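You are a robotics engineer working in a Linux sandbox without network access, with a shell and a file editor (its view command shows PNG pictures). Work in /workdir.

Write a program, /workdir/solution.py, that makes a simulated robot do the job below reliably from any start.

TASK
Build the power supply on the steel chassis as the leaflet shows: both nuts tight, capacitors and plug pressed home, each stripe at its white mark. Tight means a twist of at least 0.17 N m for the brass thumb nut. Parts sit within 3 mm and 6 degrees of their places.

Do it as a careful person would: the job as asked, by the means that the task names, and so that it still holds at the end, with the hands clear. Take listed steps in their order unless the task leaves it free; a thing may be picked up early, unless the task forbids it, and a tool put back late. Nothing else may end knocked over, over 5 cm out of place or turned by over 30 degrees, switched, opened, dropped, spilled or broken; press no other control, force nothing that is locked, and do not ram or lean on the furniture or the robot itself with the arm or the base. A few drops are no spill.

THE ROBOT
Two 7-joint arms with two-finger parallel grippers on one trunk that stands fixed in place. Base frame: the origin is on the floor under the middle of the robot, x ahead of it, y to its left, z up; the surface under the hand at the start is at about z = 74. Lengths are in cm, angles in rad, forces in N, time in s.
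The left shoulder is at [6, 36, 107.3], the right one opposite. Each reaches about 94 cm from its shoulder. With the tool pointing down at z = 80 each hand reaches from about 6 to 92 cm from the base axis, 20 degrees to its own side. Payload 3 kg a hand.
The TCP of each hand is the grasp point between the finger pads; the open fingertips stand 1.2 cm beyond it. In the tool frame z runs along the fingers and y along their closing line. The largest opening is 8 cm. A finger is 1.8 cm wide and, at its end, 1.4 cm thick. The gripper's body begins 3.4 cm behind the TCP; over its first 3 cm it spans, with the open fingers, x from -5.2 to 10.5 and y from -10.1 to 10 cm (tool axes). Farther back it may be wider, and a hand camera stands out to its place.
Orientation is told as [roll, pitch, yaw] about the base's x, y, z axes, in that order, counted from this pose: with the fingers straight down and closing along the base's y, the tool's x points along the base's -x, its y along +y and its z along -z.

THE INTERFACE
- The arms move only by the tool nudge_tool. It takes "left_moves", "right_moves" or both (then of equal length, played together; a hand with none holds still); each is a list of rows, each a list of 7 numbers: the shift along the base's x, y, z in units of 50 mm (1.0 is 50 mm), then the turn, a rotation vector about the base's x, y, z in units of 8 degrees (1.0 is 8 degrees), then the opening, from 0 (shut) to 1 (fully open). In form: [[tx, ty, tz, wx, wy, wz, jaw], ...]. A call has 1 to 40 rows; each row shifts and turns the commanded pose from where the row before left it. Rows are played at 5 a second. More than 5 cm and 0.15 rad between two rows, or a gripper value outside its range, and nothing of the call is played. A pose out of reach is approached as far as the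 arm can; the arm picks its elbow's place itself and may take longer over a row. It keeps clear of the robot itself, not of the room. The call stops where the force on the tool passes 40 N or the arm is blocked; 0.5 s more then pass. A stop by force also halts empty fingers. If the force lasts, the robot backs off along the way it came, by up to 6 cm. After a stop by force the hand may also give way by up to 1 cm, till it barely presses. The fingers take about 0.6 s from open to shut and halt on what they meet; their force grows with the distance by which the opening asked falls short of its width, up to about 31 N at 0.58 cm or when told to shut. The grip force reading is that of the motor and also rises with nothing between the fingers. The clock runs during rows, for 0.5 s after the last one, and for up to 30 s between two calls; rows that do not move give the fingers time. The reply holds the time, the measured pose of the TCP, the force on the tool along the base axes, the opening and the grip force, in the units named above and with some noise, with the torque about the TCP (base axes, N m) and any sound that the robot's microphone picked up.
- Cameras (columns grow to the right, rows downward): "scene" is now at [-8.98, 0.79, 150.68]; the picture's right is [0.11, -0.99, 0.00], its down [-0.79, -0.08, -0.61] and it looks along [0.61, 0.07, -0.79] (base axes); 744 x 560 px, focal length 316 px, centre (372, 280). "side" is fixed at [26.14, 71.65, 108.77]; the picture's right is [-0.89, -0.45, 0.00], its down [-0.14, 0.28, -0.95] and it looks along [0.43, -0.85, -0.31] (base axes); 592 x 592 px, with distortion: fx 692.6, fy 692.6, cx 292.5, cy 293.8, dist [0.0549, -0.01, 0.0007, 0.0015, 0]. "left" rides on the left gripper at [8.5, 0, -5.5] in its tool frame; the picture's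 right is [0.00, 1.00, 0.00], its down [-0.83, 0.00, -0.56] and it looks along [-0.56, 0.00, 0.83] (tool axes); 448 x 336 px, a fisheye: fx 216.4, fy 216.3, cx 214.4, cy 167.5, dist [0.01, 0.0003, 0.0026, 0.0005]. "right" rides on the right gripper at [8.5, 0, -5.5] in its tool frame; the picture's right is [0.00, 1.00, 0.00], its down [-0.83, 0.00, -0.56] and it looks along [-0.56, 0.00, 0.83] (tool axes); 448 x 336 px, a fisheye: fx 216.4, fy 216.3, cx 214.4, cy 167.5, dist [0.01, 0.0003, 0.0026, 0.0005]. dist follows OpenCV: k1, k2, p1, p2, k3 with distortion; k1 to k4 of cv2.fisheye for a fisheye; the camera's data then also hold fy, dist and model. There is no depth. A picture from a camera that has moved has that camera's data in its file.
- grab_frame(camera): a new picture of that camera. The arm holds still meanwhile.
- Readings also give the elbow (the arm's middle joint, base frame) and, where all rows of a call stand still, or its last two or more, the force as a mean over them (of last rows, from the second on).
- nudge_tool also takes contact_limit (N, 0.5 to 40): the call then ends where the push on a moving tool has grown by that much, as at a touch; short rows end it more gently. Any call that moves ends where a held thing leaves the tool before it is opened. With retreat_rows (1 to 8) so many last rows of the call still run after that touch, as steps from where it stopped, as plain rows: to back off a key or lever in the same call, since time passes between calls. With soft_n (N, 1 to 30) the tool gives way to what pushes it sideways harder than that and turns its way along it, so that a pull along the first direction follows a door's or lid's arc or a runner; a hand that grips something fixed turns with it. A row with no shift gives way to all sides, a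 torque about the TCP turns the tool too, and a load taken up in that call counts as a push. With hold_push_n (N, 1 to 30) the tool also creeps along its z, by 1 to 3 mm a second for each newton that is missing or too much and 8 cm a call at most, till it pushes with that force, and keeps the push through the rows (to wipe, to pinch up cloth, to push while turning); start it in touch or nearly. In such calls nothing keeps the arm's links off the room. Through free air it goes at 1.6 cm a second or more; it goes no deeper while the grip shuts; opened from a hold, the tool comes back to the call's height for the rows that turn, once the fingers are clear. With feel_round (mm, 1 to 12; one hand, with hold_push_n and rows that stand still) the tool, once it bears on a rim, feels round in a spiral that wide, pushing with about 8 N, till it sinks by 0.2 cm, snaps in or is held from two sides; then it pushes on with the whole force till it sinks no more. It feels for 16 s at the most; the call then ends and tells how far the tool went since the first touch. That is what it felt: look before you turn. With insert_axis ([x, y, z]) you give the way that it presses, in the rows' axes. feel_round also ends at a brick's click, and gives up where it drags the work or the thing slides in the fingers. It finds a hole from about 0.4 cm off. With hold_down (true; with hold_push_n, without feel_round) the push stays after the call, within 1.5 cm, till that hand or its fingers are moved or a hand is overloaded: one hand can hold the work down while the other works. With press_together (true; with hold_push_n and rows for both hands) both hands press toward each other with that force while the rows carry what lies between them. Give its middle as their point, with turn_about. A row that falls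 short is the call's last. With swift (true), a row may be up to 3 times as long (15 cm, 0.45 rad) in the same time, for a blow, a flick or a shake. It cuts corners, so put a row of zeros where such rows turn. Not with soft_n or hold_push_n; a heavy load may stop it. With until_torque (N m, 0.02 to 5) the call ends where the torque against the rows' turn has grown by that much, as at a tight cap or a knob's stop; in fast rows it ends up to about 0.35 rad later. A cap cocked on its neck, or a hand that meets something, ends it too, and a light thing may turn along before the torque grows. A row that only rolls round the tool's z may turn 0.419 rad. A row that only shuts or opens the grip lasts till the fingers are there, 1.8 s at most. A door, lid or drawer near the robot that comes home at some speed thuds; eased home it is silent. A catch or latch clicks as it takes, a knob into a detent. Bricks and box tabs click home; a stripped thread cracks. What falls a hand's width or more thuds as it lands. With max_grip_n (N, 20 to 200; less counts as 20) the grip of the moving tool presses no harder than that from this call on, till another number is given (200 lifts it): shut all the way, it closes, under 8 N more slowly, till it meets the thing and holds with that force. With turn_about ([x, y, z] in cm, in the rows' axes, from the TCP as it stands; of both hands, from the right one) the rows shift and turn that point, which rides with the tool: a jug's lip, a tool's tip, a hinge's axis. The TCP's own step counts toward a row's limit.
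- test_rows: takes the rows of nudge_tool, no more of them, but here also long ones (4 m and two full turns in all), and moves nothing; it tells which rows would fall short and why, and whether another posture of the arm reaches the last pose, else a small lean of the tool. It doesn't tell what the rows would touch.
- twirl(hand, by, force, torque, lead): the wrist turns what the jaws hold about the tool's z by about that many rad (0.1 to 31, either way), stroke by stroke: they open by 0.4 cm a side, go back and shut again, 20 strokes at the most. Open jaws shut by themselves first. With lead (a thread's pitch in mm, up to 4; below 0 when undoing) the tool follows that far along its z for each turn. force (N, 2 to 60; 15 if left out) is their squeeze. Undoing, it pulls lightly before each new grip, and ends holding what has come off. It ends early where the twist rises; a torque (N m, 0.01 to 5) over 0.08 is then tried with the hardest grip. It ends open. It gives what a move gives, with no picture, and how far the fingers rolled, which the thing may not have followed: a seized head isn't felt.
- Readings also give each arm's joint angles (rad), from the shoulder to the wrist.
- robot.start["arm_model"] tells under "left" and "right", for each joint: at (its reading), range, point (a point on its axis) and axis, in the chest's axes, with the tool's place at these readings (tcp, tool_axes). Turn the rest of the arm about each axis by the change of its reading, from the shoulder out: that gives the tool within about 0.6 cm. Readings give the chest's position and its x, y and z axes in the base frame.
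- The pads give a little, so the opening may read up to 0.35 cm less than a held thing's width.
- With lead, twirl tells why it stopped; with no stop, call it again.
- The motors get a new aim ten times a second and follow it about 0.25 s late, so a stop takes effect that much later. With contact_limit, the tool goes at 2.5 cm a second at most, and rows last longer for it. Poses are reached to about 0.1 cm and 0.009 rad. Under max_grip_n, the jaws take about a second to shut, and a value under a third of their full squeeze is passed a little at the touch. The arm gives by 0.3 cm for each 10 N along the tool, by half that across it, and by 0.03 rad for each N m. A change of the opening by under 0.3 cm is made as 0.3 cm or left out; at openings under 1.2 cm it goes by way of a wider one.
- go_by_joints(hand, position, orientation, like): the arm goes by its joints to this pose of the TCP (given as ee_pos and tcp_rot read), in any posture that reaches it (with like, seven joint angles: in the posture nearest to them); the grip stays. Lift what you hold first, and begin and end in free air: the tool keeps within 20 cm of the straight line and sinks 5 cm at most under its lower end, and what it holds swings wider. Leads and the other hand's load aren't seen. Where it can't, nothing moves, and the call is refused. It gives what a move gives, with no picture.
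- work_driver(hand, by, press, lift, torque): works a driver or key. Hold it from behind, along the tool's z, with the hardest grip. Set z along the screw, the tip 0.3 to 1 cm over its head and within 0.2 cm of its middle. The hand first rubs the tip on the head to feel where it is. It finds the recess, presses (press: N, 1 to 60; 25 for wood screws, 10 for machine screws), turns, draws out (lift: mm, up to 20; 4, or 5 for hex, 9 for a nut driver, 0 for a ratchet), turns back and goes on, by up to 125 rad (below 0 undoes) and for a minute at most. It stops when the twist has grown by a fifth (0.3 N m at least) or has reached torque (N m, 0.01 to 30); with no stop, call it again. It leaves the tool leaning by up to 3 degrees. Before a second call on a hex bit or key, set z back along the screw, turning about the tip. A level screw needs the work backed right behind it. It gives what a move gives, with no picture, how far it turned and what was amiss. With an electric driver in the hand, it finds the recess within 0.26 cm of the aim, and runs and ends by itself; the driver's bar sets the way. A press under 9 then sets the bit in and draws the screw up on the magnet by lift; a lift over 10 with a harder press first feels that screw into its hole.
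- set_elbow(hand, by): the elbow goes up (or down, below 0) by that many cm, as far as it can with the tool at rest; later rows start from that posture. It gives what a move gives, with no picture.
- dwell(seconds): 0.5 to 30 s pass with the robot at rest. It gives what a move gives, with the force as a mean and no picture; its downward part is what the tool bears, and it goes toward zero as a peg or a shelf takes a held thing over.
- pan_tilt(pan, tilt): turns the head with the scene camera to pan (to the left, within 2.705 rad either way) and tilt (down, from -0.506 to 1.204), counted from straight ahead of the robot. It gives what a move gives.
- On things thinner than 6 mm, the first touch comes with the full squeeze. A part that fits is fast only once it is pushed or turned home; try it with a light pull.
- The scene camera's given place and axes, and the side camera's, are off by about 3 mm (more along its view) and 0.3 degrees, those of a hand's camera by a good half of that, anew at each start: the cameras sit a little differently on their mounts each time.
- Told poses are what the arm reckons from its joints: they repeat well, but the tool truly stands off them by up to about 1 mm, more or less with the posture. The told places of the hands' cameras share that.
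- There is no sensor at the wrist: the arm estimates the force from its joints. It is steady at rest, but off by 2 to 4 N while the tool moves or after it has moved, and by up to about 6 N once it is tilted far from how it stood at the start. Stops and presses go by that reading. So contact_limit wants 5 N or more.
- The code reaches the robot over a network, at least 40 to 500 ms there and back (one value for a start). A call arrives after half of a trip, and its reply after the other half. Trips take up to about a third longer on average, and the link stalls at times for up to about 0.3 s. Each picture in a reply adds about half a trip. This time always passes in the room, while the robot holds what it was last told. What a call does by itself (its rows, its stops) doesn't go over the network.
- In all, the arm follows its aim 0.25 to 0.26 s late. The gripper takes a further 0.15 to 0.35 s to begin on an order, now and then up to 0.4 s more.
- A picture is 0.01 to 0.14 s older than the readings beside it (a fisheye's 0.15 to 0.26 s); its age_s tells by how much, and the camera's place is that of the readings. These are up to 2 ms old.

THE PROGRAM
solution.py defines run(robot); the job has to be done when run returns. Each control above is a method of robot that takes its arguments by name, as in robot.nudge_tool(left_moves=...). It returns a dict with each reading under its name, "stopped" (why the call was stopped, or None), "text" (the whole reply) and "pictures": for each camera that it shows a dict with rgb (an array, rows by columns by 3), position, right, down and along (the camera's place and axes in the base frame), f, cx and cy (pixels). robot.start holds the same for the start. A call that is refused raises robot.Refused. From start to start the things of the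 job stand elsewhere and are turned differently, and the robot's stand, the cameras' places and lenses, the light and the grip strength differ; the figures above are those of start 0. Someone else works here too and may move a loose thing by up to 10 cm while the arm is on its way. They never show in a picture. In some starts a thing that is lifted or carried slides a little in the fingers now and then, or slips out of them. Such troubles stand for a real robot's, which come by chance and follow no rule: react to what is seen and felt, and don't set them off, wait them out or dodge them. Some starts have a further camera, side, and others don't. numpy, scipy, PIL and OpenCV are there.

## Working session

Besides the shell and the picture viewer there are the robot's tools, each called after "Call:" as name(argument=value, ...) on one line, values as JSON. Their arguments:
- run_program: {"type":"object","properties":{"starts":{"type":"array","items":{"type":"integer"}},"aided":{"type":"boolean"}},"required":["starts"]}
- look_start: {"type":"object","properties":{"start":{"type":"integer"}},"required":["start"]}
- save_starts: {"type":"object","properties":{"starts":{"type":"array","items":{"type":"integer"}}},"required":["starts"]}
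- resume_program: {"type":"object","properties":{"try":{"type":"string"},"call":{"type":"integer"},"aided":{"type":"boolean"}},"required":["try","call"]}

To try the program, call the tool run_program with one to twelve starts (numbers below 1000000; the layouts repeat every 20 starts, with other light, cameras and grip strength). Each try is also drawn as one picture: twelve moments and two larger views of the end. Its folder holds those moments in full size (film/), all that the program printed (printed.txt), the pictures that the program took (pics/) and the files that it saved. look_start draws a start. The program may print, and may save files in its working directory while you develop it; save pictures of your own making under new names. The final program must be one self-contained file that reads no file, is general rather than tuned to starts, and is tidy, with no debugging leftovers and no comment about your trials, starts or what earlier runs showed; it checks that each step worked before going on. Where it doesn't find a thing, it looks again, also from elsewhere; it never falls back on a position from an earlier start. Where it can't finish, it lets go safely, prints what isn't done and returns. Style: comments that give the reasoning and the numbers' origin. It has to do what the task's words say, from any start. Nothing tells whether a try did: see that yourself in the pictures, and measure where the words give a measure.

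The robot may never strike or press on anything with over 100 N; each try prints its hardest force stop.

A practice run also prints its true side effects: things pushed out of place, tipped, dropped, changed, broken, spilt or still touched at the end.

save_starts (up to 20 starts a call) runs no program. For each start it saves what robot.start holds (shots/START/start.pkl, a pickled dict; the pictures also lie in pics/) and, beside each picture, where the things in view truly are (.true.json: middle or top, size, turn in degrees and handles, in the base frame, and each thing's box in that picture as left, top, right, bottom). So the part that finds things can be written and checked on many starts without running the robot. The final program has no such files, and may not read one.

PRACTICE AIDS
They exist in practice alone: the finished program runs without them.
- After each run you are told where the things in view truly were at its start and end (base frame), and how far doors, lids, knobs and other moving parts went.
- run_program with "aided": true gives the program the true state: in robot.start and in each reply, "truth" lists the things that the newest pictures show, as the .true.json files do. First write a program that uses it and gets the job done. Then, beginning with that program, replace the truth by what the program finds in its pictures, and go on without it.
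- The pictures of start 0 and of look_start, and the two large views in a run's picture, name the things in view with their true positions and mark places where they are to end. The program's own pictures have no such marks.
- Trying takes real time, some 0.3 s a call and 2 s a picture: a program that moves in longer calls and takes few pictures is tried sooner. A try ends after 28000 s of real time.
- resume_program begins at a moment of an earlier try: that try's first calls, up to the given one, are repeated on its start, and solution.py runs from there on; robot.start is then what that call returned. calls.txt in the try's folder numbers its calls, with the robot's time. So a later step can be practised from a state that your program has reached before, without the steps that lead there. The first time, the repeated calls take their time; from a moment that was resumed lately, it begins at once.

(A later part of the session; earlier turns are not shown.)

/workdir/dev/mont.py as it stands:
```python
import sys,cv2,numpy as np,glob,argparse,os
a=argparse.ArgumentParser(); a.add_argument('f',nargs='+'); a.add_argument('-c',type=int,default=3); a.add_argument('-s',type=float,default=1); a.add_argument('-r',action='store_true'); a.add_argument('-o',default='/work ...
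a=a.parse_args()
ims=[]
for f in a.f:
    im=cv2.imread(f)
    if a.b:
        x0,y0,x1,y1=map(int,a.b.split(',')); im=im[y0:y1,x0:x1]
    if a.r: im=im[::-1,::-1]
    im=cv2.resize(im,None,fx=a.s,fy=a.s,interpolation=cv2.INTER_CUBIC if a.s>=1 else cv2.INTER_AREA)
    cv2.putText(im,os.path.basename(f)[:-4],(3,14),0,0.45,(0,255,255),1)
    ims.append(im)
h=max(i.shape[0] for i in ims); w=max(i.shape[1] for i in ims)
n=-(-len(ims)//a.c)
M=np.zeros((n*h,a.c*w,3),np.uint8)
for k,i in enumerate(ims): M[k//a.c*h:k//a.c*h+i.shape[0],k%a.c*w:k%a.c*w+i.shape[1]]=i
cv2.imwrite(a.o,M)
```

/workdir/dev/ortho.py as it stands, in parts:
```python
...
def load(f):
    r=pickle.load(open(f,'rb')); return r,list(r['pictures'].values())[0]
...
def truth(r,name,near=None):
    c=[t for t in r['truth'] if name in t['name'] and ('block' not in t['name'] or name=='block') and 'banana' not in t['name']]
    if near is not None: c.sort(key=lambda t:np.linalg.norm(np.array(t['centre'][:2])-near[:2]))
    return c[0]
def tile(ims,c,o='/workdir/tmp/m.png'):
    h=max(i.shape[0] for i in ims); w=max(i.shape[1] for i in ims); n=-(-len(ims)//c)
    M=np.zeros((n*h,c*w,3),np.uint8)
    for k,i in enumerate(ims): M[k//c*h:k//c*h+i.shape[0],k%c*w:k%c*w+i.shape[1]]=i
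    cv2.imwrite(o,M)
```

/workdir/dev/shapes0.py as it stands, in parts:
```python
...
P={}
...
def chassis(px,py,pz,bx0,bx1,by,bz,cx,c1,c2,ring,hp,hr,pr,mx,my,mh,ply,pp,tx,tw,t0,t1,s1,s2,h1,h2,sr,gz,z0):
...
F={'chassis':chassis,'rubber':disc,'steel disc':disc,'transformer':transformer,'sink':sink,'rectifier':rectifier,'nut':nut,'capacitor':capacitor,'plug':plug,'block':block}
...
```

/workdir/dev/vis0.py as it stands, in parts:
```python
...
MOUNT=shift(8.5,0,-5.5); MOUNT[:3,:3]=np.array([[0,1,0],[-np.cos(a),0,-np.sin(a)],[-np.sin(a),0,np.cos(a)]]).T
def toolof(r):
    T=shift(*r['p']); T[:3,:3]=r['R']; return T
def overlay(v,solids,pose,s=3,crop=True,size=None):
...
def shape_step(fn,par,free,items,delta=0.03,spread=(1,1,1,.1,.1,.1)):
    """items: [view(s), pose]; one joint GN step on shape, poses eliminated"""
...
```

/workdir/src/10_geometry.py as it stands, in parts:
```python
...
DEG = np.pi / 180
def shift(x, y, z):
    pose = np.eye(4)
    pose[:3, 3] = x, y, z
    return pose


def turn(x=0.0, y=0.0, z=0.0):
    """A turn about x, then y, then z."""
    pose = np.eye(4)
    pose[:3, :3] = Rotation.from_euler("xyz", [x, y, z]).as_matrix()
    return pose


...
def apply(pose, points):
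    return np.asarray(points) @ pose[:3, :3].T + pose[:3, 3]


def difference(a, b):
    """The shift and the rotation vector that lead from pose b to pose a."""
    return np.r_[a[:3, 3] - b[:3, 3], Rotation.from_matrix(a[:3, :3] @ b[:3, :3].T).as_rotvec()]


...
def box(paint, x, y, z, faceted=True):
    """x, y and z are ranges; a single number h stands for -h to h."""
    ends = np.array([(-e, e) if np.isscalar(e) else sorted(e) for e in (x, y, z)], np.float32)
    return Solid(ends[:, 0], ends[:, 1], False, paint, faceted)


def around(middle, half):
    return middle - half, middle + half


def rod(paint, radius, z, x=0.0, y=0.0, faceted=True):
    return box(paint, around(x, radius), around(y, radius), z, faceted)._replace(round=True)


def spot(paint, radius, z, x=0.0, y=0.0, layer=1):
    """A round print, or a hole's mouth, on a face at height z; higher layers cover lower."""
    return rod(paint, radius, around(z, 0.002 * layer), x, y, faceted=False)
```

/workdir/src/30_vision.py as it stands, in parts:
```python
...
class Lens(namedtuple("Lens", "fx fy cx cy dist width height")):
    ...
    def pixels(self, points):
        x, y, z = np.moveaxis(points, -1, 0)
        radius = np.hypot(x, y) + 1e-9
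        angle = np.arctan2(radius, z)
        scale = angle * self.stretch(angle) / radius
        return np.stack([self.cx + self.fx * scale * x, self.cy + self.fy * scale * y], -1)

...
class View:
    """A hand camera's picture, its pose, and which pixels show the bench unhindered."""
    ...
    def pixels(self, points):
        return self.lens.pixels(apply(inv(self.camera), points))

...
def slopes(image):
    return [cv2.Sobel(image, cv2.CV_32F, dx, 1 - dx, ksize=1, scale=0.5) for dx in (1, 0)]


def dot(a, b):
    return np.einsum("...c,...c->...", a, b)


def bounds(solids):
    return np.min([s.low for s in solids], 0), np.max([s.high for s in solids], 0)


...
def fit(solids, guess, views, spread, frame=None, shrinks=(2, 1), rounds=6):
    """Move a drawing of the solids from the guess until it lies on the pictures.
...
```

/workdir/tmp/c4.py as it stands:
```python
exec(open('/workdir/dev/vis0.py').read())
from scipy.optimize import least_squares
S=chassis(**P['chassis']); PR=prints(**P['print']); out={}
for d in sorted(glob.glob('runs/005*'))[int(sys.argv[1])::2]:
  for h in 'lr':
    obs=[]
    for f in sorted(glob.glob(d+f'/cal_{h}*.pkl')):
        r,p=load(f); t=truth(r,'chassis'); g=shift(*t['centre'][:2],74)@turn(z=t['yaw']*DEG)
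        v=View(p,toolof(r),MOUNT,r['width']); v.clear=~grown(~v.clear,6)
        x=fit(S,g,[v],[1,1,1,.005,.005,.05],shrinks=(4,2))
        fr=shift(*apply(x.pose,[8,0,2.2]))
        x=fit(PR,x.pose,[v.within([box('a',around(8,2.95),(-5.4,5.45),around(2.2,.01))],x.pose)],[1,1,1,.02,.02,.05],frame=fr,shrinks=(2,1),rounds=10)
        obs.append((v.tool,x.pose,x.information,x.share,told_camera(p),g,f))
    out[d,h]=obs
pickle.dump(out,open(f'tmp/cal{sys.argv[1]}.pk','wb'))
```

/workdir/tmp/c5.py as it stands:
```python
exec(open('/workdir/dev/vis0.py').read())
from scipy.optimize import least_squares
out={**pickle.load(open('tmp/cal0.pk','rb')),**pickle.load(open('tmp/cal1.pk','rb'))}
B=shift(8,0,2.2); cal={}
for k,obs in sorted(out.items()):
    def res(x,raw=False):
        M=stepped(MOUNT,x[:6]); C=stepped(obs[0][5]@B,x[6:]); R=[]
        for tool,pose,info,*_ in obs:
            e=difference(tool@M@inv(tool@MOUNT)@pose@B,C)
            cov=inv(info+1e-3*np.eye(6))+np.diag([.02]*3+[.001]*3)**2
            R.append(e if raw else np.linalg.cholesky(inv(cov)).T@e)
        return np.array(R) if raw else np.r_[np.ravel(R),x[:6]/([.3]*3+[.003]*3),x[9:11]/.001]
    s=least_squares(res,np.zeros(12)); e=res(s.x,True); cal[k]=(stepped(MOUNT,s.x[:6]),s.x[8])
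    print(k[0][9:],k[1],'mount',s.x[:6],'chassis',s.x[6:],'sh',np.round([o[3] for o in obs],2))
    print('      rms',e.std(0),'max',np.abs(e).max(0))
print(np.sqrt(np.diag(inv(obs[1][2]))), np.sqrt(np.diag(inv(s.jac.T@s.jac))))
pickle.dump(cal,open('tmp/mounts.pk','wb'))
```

```bash
cd /workdir; cat >> dev/shapes0.py <<'E'
P['chassis'].update(px=11.41,py=5.92,pz=1.57,z0=.4,bx0=4.89,bx1=11.1,by=5.6,bz=2.4,gz=1.57,ring=1.535,hr=.143,pr=.223,my=1.85,mh=.215,t0=-3.7,tw=.115,s1=-7.4,s2=.6,h2=3.4,sr=.24)
def chassis2(**k): return [s for s in chassis(**k) if s.paint!='gap']
E
cat > tmp/c8.py <<'E'
exec(open('/workdir/dev/vis0.py').read())
out={**pickle.load(open('tmp/cal0.pk','rb')),**pickle.load(open('tmp/cal1.pk','rb'))}
cal=pickle.load(open('tmp/mounts.pk','rb'))
S=chassis2(**P['chassis']); acc={}; new={}
for k,obs in sorted(out.items()):
    new[k]=[]
    for o in obs:
        r,p=load(o[-1]); v=View(p,o[0],cal[k][0],r['width']); g=o[5]@shift(0,0,cal[k][1]-.2)
        x=fit([s for s in S if 'stud' not in s.paint],g,[v],[.2,.2,.2,.01,.01,.02],frame=shift(*apply(g,[8,0,2.2])),shrinks=(2,1))
        new[k].append((o[0],o[0]@MOUNT@inv(v.camera)@x.pose,x.information,x.share,*o[4:]))
        for name,sx,h in(('s1',-7.4,4),('s2',.6,3)):
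            e=apply(inv(x.pose),v.camera[:3,3])-[sx,0,0]
            if norm(e[:2])<5: continue
            ax=0 if abs(e[1])>abs(e[0]) else 1
            u,w=np.meshgrid(np.arange(-100,101)/100,np.arange(300,-301,-1)/100)
            X=np.stack([sx+u*(ax==0),u*(ax==1),h+w],-1); px=v.pixels(apply(x.pose,X)).astype(np.float32)
            if not cv2.remap(v.clear.astype(np.uint8),px[...,0],px[...,1],0)[60:-60,100].all(): continue
            sl=slopes(v.rgb); gm=np.sqrt(dot(sl[0],sl[0])+dot(sl[1],sl[1]))
            acc.setdefault((name,ax),[]).append(np.hstack([cv2.remap(v.rgb,px[...,0],px[...,1],2),cv2.remap(gm,px[...,0],px[...,1],2)[...,None].repeat(3,2)*10]))
pickle.dump(new,open('tmp/cal0.pk','wb'));pickle.dump({},open('tmp/cal1.pk','wb'))
ims=[]
for k in sorted(acc):
    im=np.clip(np.mean(acc[k],0),0,255).astype(np.uint8); print(k,len(acc[k]))
    for c in(100,301):
        for d in(-25,0,25): im[::20,c+d]=(0,0,255); im[::100,c+d-1:c+d+2]=(0,255,255)
    ims.append(im)
tile(ims,4)
E
python3 tmp/c8.py; python3 tmp/c5.py | grep -v xx | cut -c1-125
```

```text
('s1', 0) 23
('s1', 1) 23
('s2', 0) 32
('s2', 1) 34
start0 l mount [ 0.17   0.069 -0.074 -0.001 -0.001 -0.001] chassis [ 0.023  0.024 -0.002  0.    -0.001  0.001] sh [0.8  0.76 
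      rms [0.006 0.01  0.021 0.001 0.002 0.003] max [0.009 0.016 0.037 0.002 0.003 0.004]
start0 r mount [-0.134  0.002  0.069  0.    -0.002  0.001] chassis [-0.016  0.047  0.105 -0.001 -0.001  0.002] sh [0.62 0.64 
      rms [0.023 0.021 0.016 0.002 0.003 0.002] max [0.042 0.037 0.033 0.004 0.005 0.003]
start12 l mount [-0.088  0.129  0.062 -0.002 -0.004  0.001] chassis [ 0.086  0.023 -0.005 -0.001 -0.    -0.006] sh [0.72 0.66
      rms [0.018 0.024 0.025 0.003 0.002 0.001] max [0.035 0.043 0.041 0.006 0.002 0.003]
start12 r mount [ 0.014 -0.094 -0.43   0.001 -0.003 -0.005] chassis [ 0.014 -0.019  0.155 -0.001  0.    -0.003] sh [0.62 0.57
      rms [0.039 0.039 0.042 0.004 0.004 0.001] max [0.071 0.063 0.069 0.007 0.006 0.002]
start15 l mount [-0.075  0.125 -0.094 -0.001 -0.003  0.001] chassis [-0.015  0.033  0.005 -0.001 -0.001  0.004] sh [0.62 0.67
      rms [0.019 0.012 0.025 0.002 0.003 0.002] max [0.028 0.023 0.05  0.003 0.004 0.003]
start15 r mount [ 0.011  0.044  0.074 -0.001 -0.006  0.002] chassis [-0.002  0.001  0.017  0.     0.001  0.001] sh [0.75 0.7 
      rms [0.009 0.011 0.021 0.003 0.001 0.002] max [0.014 0.02  0.044 0.005 0.002 0.004]
start4 l mount [-0.016  0.039 -0.062 -0.    -0.003  0.002] chassis [-0.031  0.023  0.047 -0.001 -0.001  0.003] sh [0.71 0.65 
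      rms [0.012 0.016 0.02  0.001 0.002 0.002] max [0.02  0.029 0.034 0.002 0.003 0.002]
start4 r mount [-0.035  0.202 -0.111  0.002 -0.002  0.001] chassis [-0.047  0.047  0.044 -0.002 -0.     0.004] sh [0.75 0.74 
      rms [0.013 0.024 0.042 0.002 0.002 0.002] max [0.022 0.042 0.057 0.003 0.003 0.003]
start6 l mount [ 0.155 -0.075 -0.237 -0.002 -0.005  0.003] chassis [ 0.035  0.028  0.182 -0.001 -0.    -0.003] sh [0.69 0.65 
      rms [0.032 0.026 0.047 0.003 0.005 0.001] max [0.05  0.053 0.082 0.007 0.011 0.003]
start6 r mount [-0.074 -0.022  0.18  -0.003 -0.005  0.001] chassis [ 0.029  0.056  0.079 -0.001  0.001  0.003] sh [0.66 0.64 
      rms [0.02  0.015 0.038 0.002 0.002 0.003] max [0.04  0.025 0.085 0.005 0.003 0.006]
start9 l mount [ 0.013  0.071  0.163 -0.001 -0.004  0.002] chassis [ 0.064  0.037 -0.057  0.001  0.001 -0.001] sh [0.69 0.68 
      rms [0.011 0.013 0.026 0.002 0.002 0.002] max [0.02  0.021 0.041 0.003 0.002 0.003]
start9 r mount [-0.002  0.062  0.015  0.002 -0.001 -0.001] chassis [ 0.034  0.011 -0.002  0.    -0.001  0.001] sh [0.65 0.73 
      rms [0.015 0.01  0.02  0.002 0.004 0.002] max [0.027 0.013 0.034 0.004 0.008 0.003]
[0.006 0.004 0.013 0.001 0.002 0.001] [0.013 0.019 0.031 0.001 0.001 0.002 0.015 0.009 0.031 0.001 0.001 0.002]
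```

View /workdir/tmp/m.png

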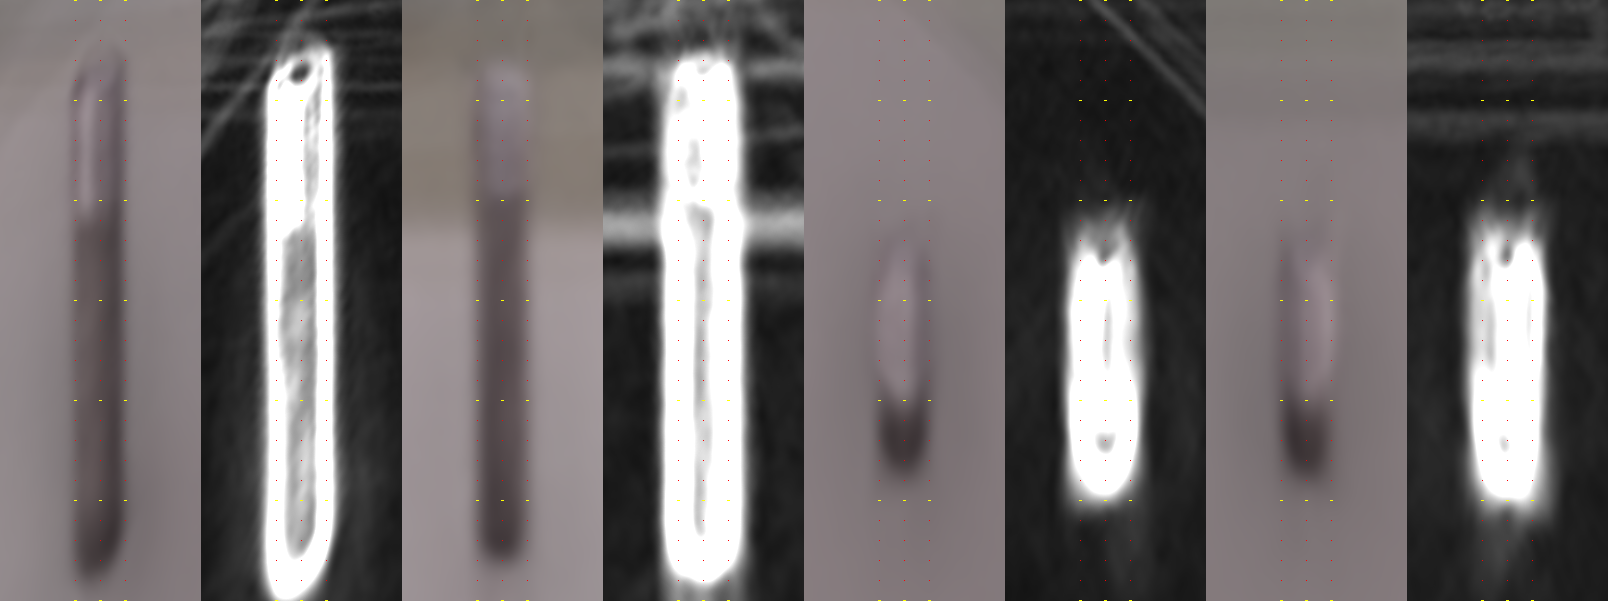

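```bash
cd /workdir; cat >> dev/shapes0.py <<'E'
P['print'].update(ring=1.535,hr=.143,pr=.223,mh=.215,tw=.115)
P['capacitor']=dict(r=1.5,h=4.1,lid=1.25,sw=.42,pin=.7,pr=.07,e=.15,so=.03,tab=.9,s2=.85,s3=.12)
def capacitor(r,h,lid,sw,pin,pr,e,so,tab,s2,s3):
    c=np.sqrt(r*r-s2*s2); rr=(s2*s2+(r+so-c)**2)/(2*(r+so-c))
    return [rod('sleeve',r,(e*.5,h-e*.5)),rod('sleeve',r-e*.5,(0.0,h)),spot('lid',lid,h),rod('stripe',rr,(s3,h-s3),0,rr-r-so,False),box('tab',sw,(-tab,-r),around(h,.02),False)]+[rod('pin',pr,(-pin,0),0,k*.5,False) for k in(-1,1)]
F['capacitor']=capacitor
E
sed -i 's#runs/005\*#runs/00[56]*#; s#S=chassis(#S=chassis2(#; s#x=fit(S,g,\[v\],\[1,1,1,.005,.005,.05\],shrinks=(4,2))#x=fit(S,g,[v],[1,1,1,.005,.005,.05],shrinks=(4,2)); x=x._replace(pose=x.pose@shift(0,0,.2))#; s#out\[d,h\]=obs#if obs: out[d,h]=obs#' tmp/c4.py; (python3 tmp/c4.py 0 & python3 tmp/c4.py 1; wait); python3 tmp/c5.py | cut -c1-150 | tail -7
cat > tmp/c9.py <<'E'
exec(open('/workdir/dev/vis0.py').read())
cal=pickle.load(open('tmp/mounts.pk','rb'))
ims=[]
for name,key,free in [('nut','nut','r h b s hole'),('rectifier','rectifier','a b core eye hole h t0 t1 ty'),('sink','sink','x y b h f1 f2 hole'),('rubber','disc','r t h'),('steel disc','disc','r t h'),('transformer','transformer','r e h core eye hole b0 b1'),('capacitor','capacitor','r h lid sw pin tab s2'),('plug','plug','x y h pin e0 e1 ew sr'),('block','block','x y h r y1 y2 y3 pr')][int(sys.argv[1])::2]:
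    par=P[name]; fn=F[name]; S=fn(**par); items=[]
    for f in sorted(glob.glob(f'runs/005*/{key}_*.pkl')+glob.glob(f'runs/006*/low_{key}*.pkl')):
        r,p=load(f); k=(os.path.dirname(f),list(r['pictures'])[0][0])
        v=View(p,toolof(r),cal[k][0],r['width'])
        try: t=truth(r,key,r['p'] if 'low' not in f else p['position']+10*p['along'])
        except IndexError: continue
        if key=='disc' and name not in t['name']: continue
        c=np.array(t['centre'])+[0,0,cal[k][1]-.2]; lo,hi=bounds(S); mid=(lo[2]+hi[2])/2
        if key=='disc': mid=.1
        if key=='sink': mid=1.0
        if key in('capacitor','plug') and not t['tilt']: mid=t['centre'][2]-75.4
        g=shift(*c)@turn(z=t['yaw']*DEG)@turn(x=-t['tilt']*DEG)@shift(0,0,-mid)
        sp=[.3,.3,.025,.002,.002,.05]
        x=fit(S,g,[v],sp); 
        if x.share>.25: items.append([[v],x.pose,g,sp])
        else: print('skip',f,x.share)
    free=free.split()
    for i in range(5): ds,sg=shape_step(fn,par,free,items)
    print(name,len(items),{k:round(par[k],3) for k in free},sg)
    S=fn(**par); print('  ',np.round([fit(S,it[1],it[0],sp,shrinks=(1,)).share for it in items],2),np.mean([difference(it[1],it[2]) for it in items],0))
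    if name!='block': ims+=[overlay(it[0][0],S,it[1],3,size=104) for it in (items[0],items[len(items)//2],items[-1])]
tile(ims,6,f'tmp/m{sys.argv[1]}.png')
E
time (python3 tmp/c9.py 0 & python3 tmp/c9.py 1; wait); python3 dev/mont.py -c 1 tmp/m0.png tmp/m1.png
```

```text
start9 l mount [-0.022  0.093  0.111  0.001 -0.001  0.001] chassis [0.072 0.039 0.177 0.    0.    0.001] sh [0.87 0.78 0.77 0.83 0.78 0.8 ]
      rms [0.013 0.01  0.026 0.004 0.003 0.001] max [0.027 0.017 0.049 0.008 0.005 0.001]
start9 r mount [-0.021  0.051 -0.032  0.001  0.001  0.001] chassis [ 0.024  0.002  0.22  -0.     0.    -0.002] sh [0.78 0.86 0.89 0.81 0.88 0.84]
      rms [0.015 0.007 0.017 0.009 0.002 0.001] max [0.022 0.013 0.027 0.025 0.004 0.001]
start10 r mount [ 0.102 -0.034 -0.176 -0.003 -0.002  0.001] chassis [ 0.03  -0.003  0.195 -0.     0.     0.003] sh [0.8  0.81 0.79 0.8  0.79 0.81]
      rms [0.011 0.004 0.009 0.002 0.002 0.001] max [0.026 0.008 0.014 0.006 0.004 0.002]
[0.014 0.005 0.027 0.008 0.005 0.002] [0.02  0.028 0.038 0.001 0.002 0.002 0.01  0.009 0.033 0.001 0.001 0.002]
nut 14 {'r': 1.266, 'h': 2.394, 'b': 1.476, 's': 0.511, 'hole': 0.257} [0.002 0.009 0.011 0.006 0.004]
   [0.84 0.83 0.77 0.77 0.82 0.84 0.86 0.87 0.81 0.81 0.85 0.87 0.72 0.75] [ 0.003 -0.    -0.001 -0.    -0.     0.   ]
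skip runs/006_start10/low_sink5.pkl 0.0
sink 6 {'x': 2.846, 'y': 2.204, 'b': 0.207, 'h': 2.062, 'f1': 1.68, 'f2': 2.223, 'hole': 0.351} [0.003 0.004 0.009 0.008 0.003 0.003 0.012]
   [0.74 0.85 0.83 0.73 0.81 0.88] [ 0.012  0.033  0.007 -0.    -0.     0.006]
steel disc 6 {'r': 2.411, 't': 0.289, 'h': 0.274} [0.004 0.013 0.005]
   [0.88 0.83 0.78 0.82 0.83 0.78] [ 0.056  0.033 -0.001 -0.    -0.    -0.001]
skip runs/005_start0/capacitor_r3.pkl 0.046532985413737696
skip runs/005_start0/capacitor_r4.pkl 0.027510953836806188
skip runs/005_start12/capacitor_r3.pkl 0.07741603106936855
skip runs/005_start15/capacitor_r2.pkl 0.1138181811613756
skip runs/005_start15/capacitor_r3.pkl 0.07629231655386129
skip runs/005_start4/capacitor_r4.pkl 0.03722643906534623
skip runs/005_start9/capacitor_r5.pkl 0.044021210631526766
skip runs/005_start9/capacitor_r6.pkl 0.1847953993779278
skip runs/006_start10/low_capacitor9.pkl 0.19490310369588357
capacitor 5 {'r': 1.497, 'h': 4.215, 'lid': 1.169, 'sw': 0.11, 'pin': 0.449, 'tab': 1.328, 's2': 0.85} [0.005 0.016 0.005 0.076 0.076 0.114 0.2  ]
   [0.51 0.47 0.5  0.49 0.45] [-0.004  0.01  -0.005 -0.    -0.     0.001]
block 6 {'x': 2.798, 'y': 8.492, 'h': 1.374, 'r': 0.732, 'y1': -0.009, 'y2': 5.977, 'y3': -5.792, 'pr': 0.204} [0.003 0.01  0.015 0.004 0.006 0.016 0.009 0.003]
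   [0.6  0.49 0.83 0.76 0.56 0.81] [-0.008  0.003  0.001  0.    -0.001  0.001]
rectifier 7 {'a': 1.42, 'b': 0.865, 'core': 0.945, 'eye': 0.409, 'hole': 0.331, 'h': 1.867, 't0': 0.604, 't1': 1.239, 'ty': 0.998} [0.003 0.011 0.003 0.006 0.009 0.012 0.007 0.007 0.004]
   [0.85 0.82 0.85 0.83 0.85 0.87 0.66] [-0.059  0.007 -0.002 -0.    -0.     0.002]
rubber 13 {'r': 2.611, 't': 0.253, 'h': 0.324} [0.003 0.005 0.011]
   [0.81 0.82 0.8  0.77 0.71 0.68 0.79 0.75 0.77 0.78 0.7  0.69 0.68] [ 0.079  0.021  0.001 -0.    -0.    -0.   ]
transformer 7 {'r': 2.916, 'e': 0.682, 'h': 3.006, 'core': 1.342, 'eye': 0.468, 'hole': 0.226, 'b0': 1.053, 'b1': 2.018} [0.007 0.013 0.014 0.003 0.008 0.012 0.015 0.015]
   [0.63 0.52 0.62 0.52 0.56 0.55 0.59] [-0.039 -0.024  0.002 -0.    -0.    -0.002]
skip runs/005_start12/plug_r5.pkl 0.01845401404604552
skip runs/005_start15/plug_r4.pkl -0.04660474708680392
skip runs/005_start4/plug_r5.pkl 0.1607571626094897
skip runs/005_start6/plug_r7.pkl 0.14509600701052613
skip runs/005_start9/plug_r7.pkl 0.07029355845145731
plug 2 {'x': 1.184, 'y': 0.676, 'h': 1.762, 'pin': 0.435, 'e0': 0.807, 'e1': 1.242, 'ew': 0.039, 'sr': 0.164} [0.011 0.008 0.022 0.082 0.093 0.069 0.016 0.022]
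   [0.41 0.7 ] [-0.021 -0.288 -0.011 -0.    -0.     0.002]
real	1m2.535s
user	1m57.894s
sys	0m0.535s
```

View /workdir/tmp/m.png

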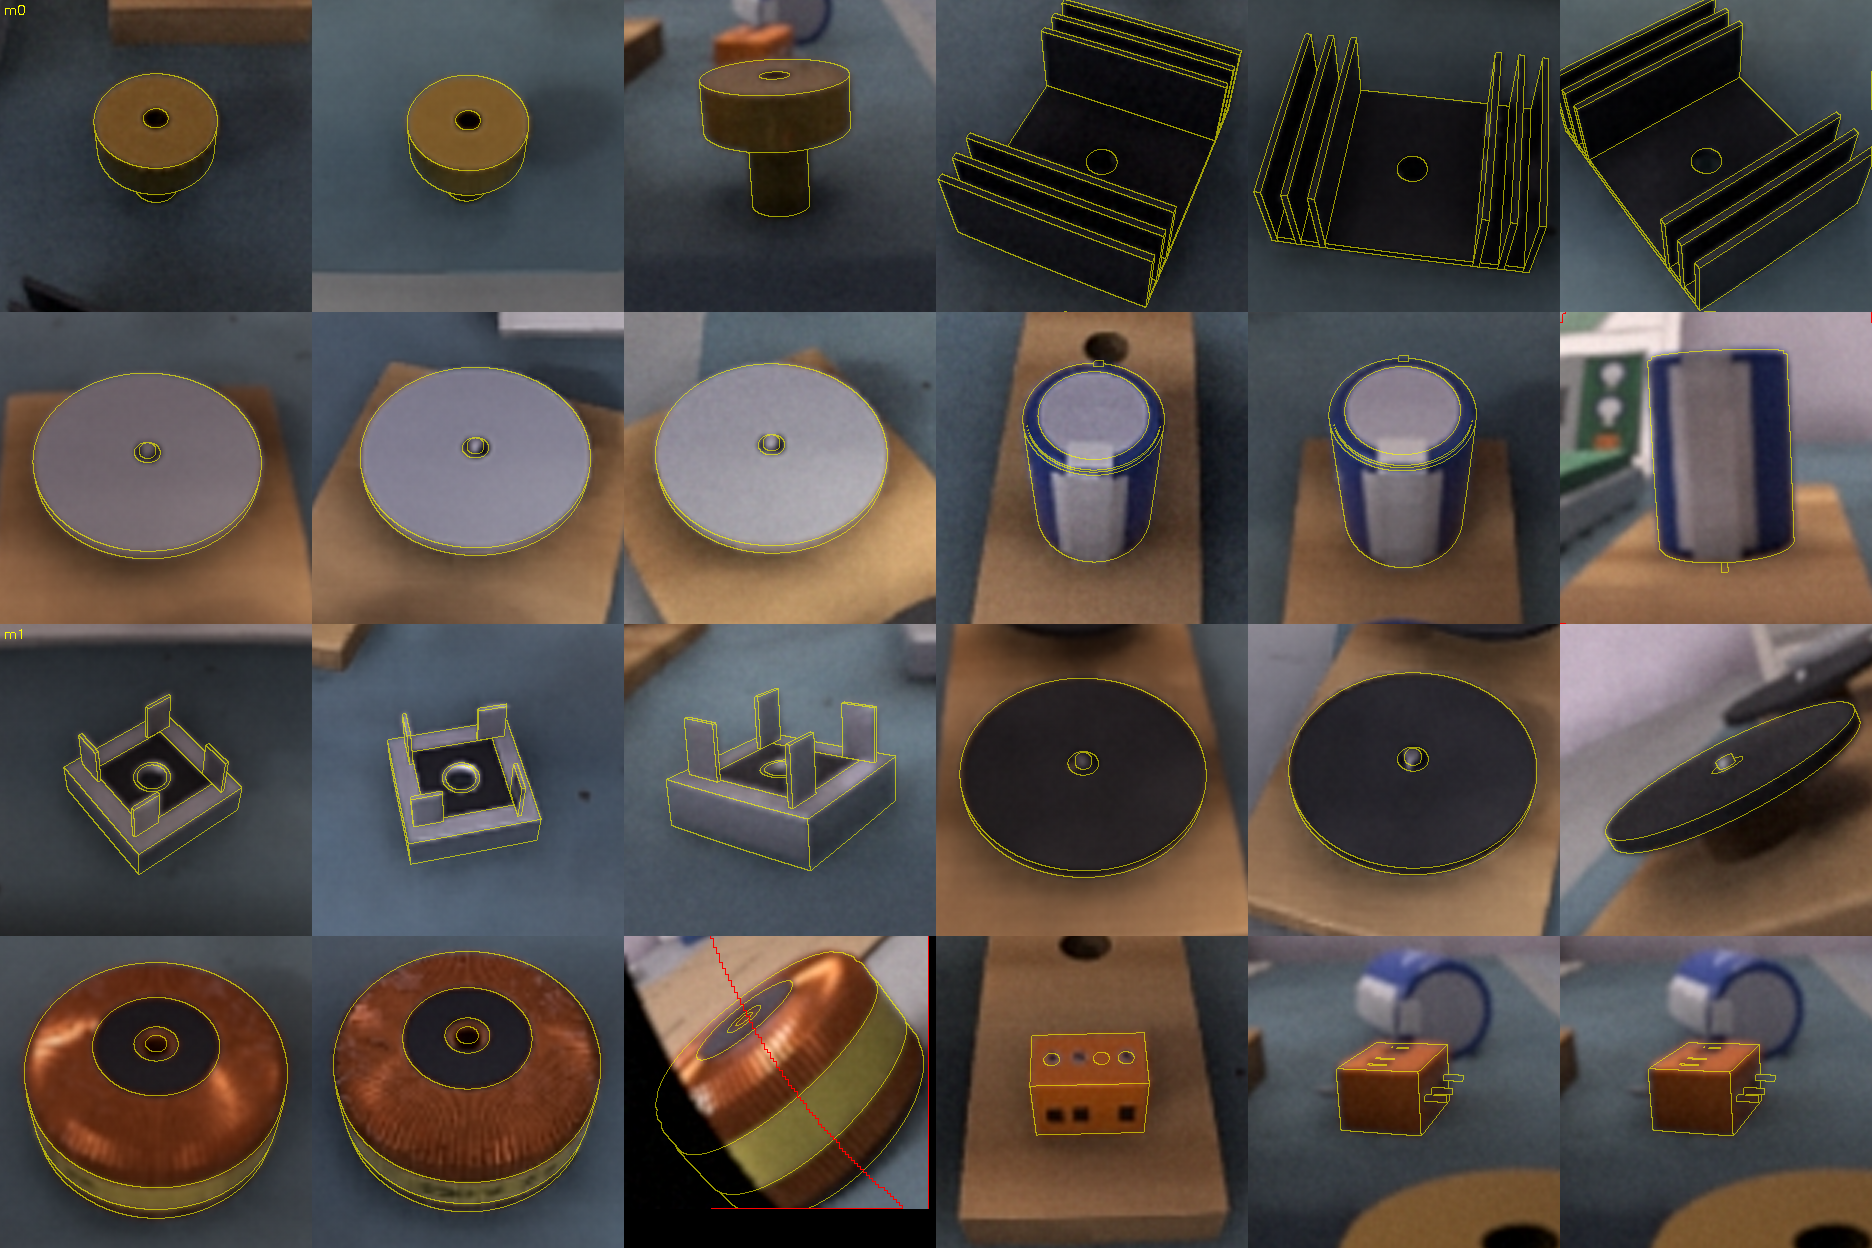

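```bash
cd /workdir && ls . src dev tmp runs && cat src/10_geometry.py
```

```text
.:
dev
pics
runs
shots
solution.py
src
start0
tmp

dev:
base.py
e1.py
e2.py
e3.py
e4.py
e5.py
mont.py
ortho.py
pk2png.py
shapes0.py
vis0.py

runs:
002_start2
003_start2
004_start7
005_start0
005_start12
005_start15
005_start4
005_start6
005_start9
006_start10

src:
10_geometry.py
30_vision.py

tmp:
a0.txt
a1.txt
c1.py
c2.py
c3.py
c4.py
c5.py
c6.py
c7.py
c8.py
c9.py
cal0.pk
cal1.pk
m.png
m0.png
m1.png
mount.py
mounts.pk
o1.py
tab.py
from collections import namedtuple
from copy import copy
from functools import lru_cache
from itertools import product

import cv2
import numpy as np
from numpy.linalg import inv, norm
from scipy.spatial.transform import Rotation

# ---------------------------------------------------------------------------- poses
# Lengths are in cm, angles in rad, forces in N. A pose is a 4 x 4 matrix.

DEG = np.pi / 180


def shift(x, y, z):
    pose = np.eye(4)
    pose[:3, 3] = x, y, z
    return pose


def turn(x=0.0, y=0.0, z=0.0):
    """A turn about x, then y, then z."""
    pose = np.eye(4)
    pose[:3, :3] = Rotation.from_euler("xyz", [x, y, z]).as_matrix()
    return pose


def placed(pose, point):
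    """The same attitude at another point."""
    pose = pose.copy()
    pose[:3, 3] = point
    return pose


def apply(pose, points):
    return np.asarray(points) @ pose[:3, :3].T + pose[:3, 3]


def difference(a, b):
    """The shift and the rotation vector that lead from pose b to pose a."""
    return np.r_[a[:3, 3] - b[:3, 3], Rotation.from_matrix(a[:3, :3] @ b[:3, :3].T).as_rotvec()]


def stepped(pose, step):
    """The pose after a step as difference() gives it."""
    pose = shift(*step[:3]) @ pose
    pose[:3, :3] = Rotation.from_rotvec(step[3:]).as_matrix() @ pose[:3, :3]
    return pose


def apart(a, b):
    """The distance of two poses, seen from above."""
    return norm(a[:2, 3] - b[:2, 3])


def heading(pose, axis=0):
    return np.arctan2(pose[1, axis], pose[0, axis])


def wrap(angle, period=2 * np.pi):
    return (angle + period / 2) % period - period / 2


DOWN = turn(y=np.pi)   # the tool with its fingers down and its camera toward the robot


# A solid is a box, or the upright cylinder inside it. Faces of one paint are taken to have
# about the same colour; a faceted solid is lit differently on faces that look different ways.
Solid = namedtuple("Solid", "low high round paint faceted")


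def box(paint, x, y, z, faceted=True):
    """x, y and z are ranges; a single number h stands for -h to h."""
    ends = np.array([(-e, e) if np.isscalar(e) else sorted(e) for e in (x, y, z)], np.float32)
    return Solid(ends[:, 0], ends[:, 1], False, paint, faceted)


def around(middle, half):
    return middle - half, middle + half


def rod(paint, radius, z, x=0.0, y=0.0, faceted=True):
    return box(paint, around(x, radius), around(y, radius), z, faceted)._replace(round=True)


def spot(paint, radius, z, x=0.0, y=0.0, layer=1):
    """A round print, or a hole's mouth, on a face at height z; higher layers cover lower."""
    return rod(paint, radius, around(z, 0.002 * layer), x, y, faceted=False)
```

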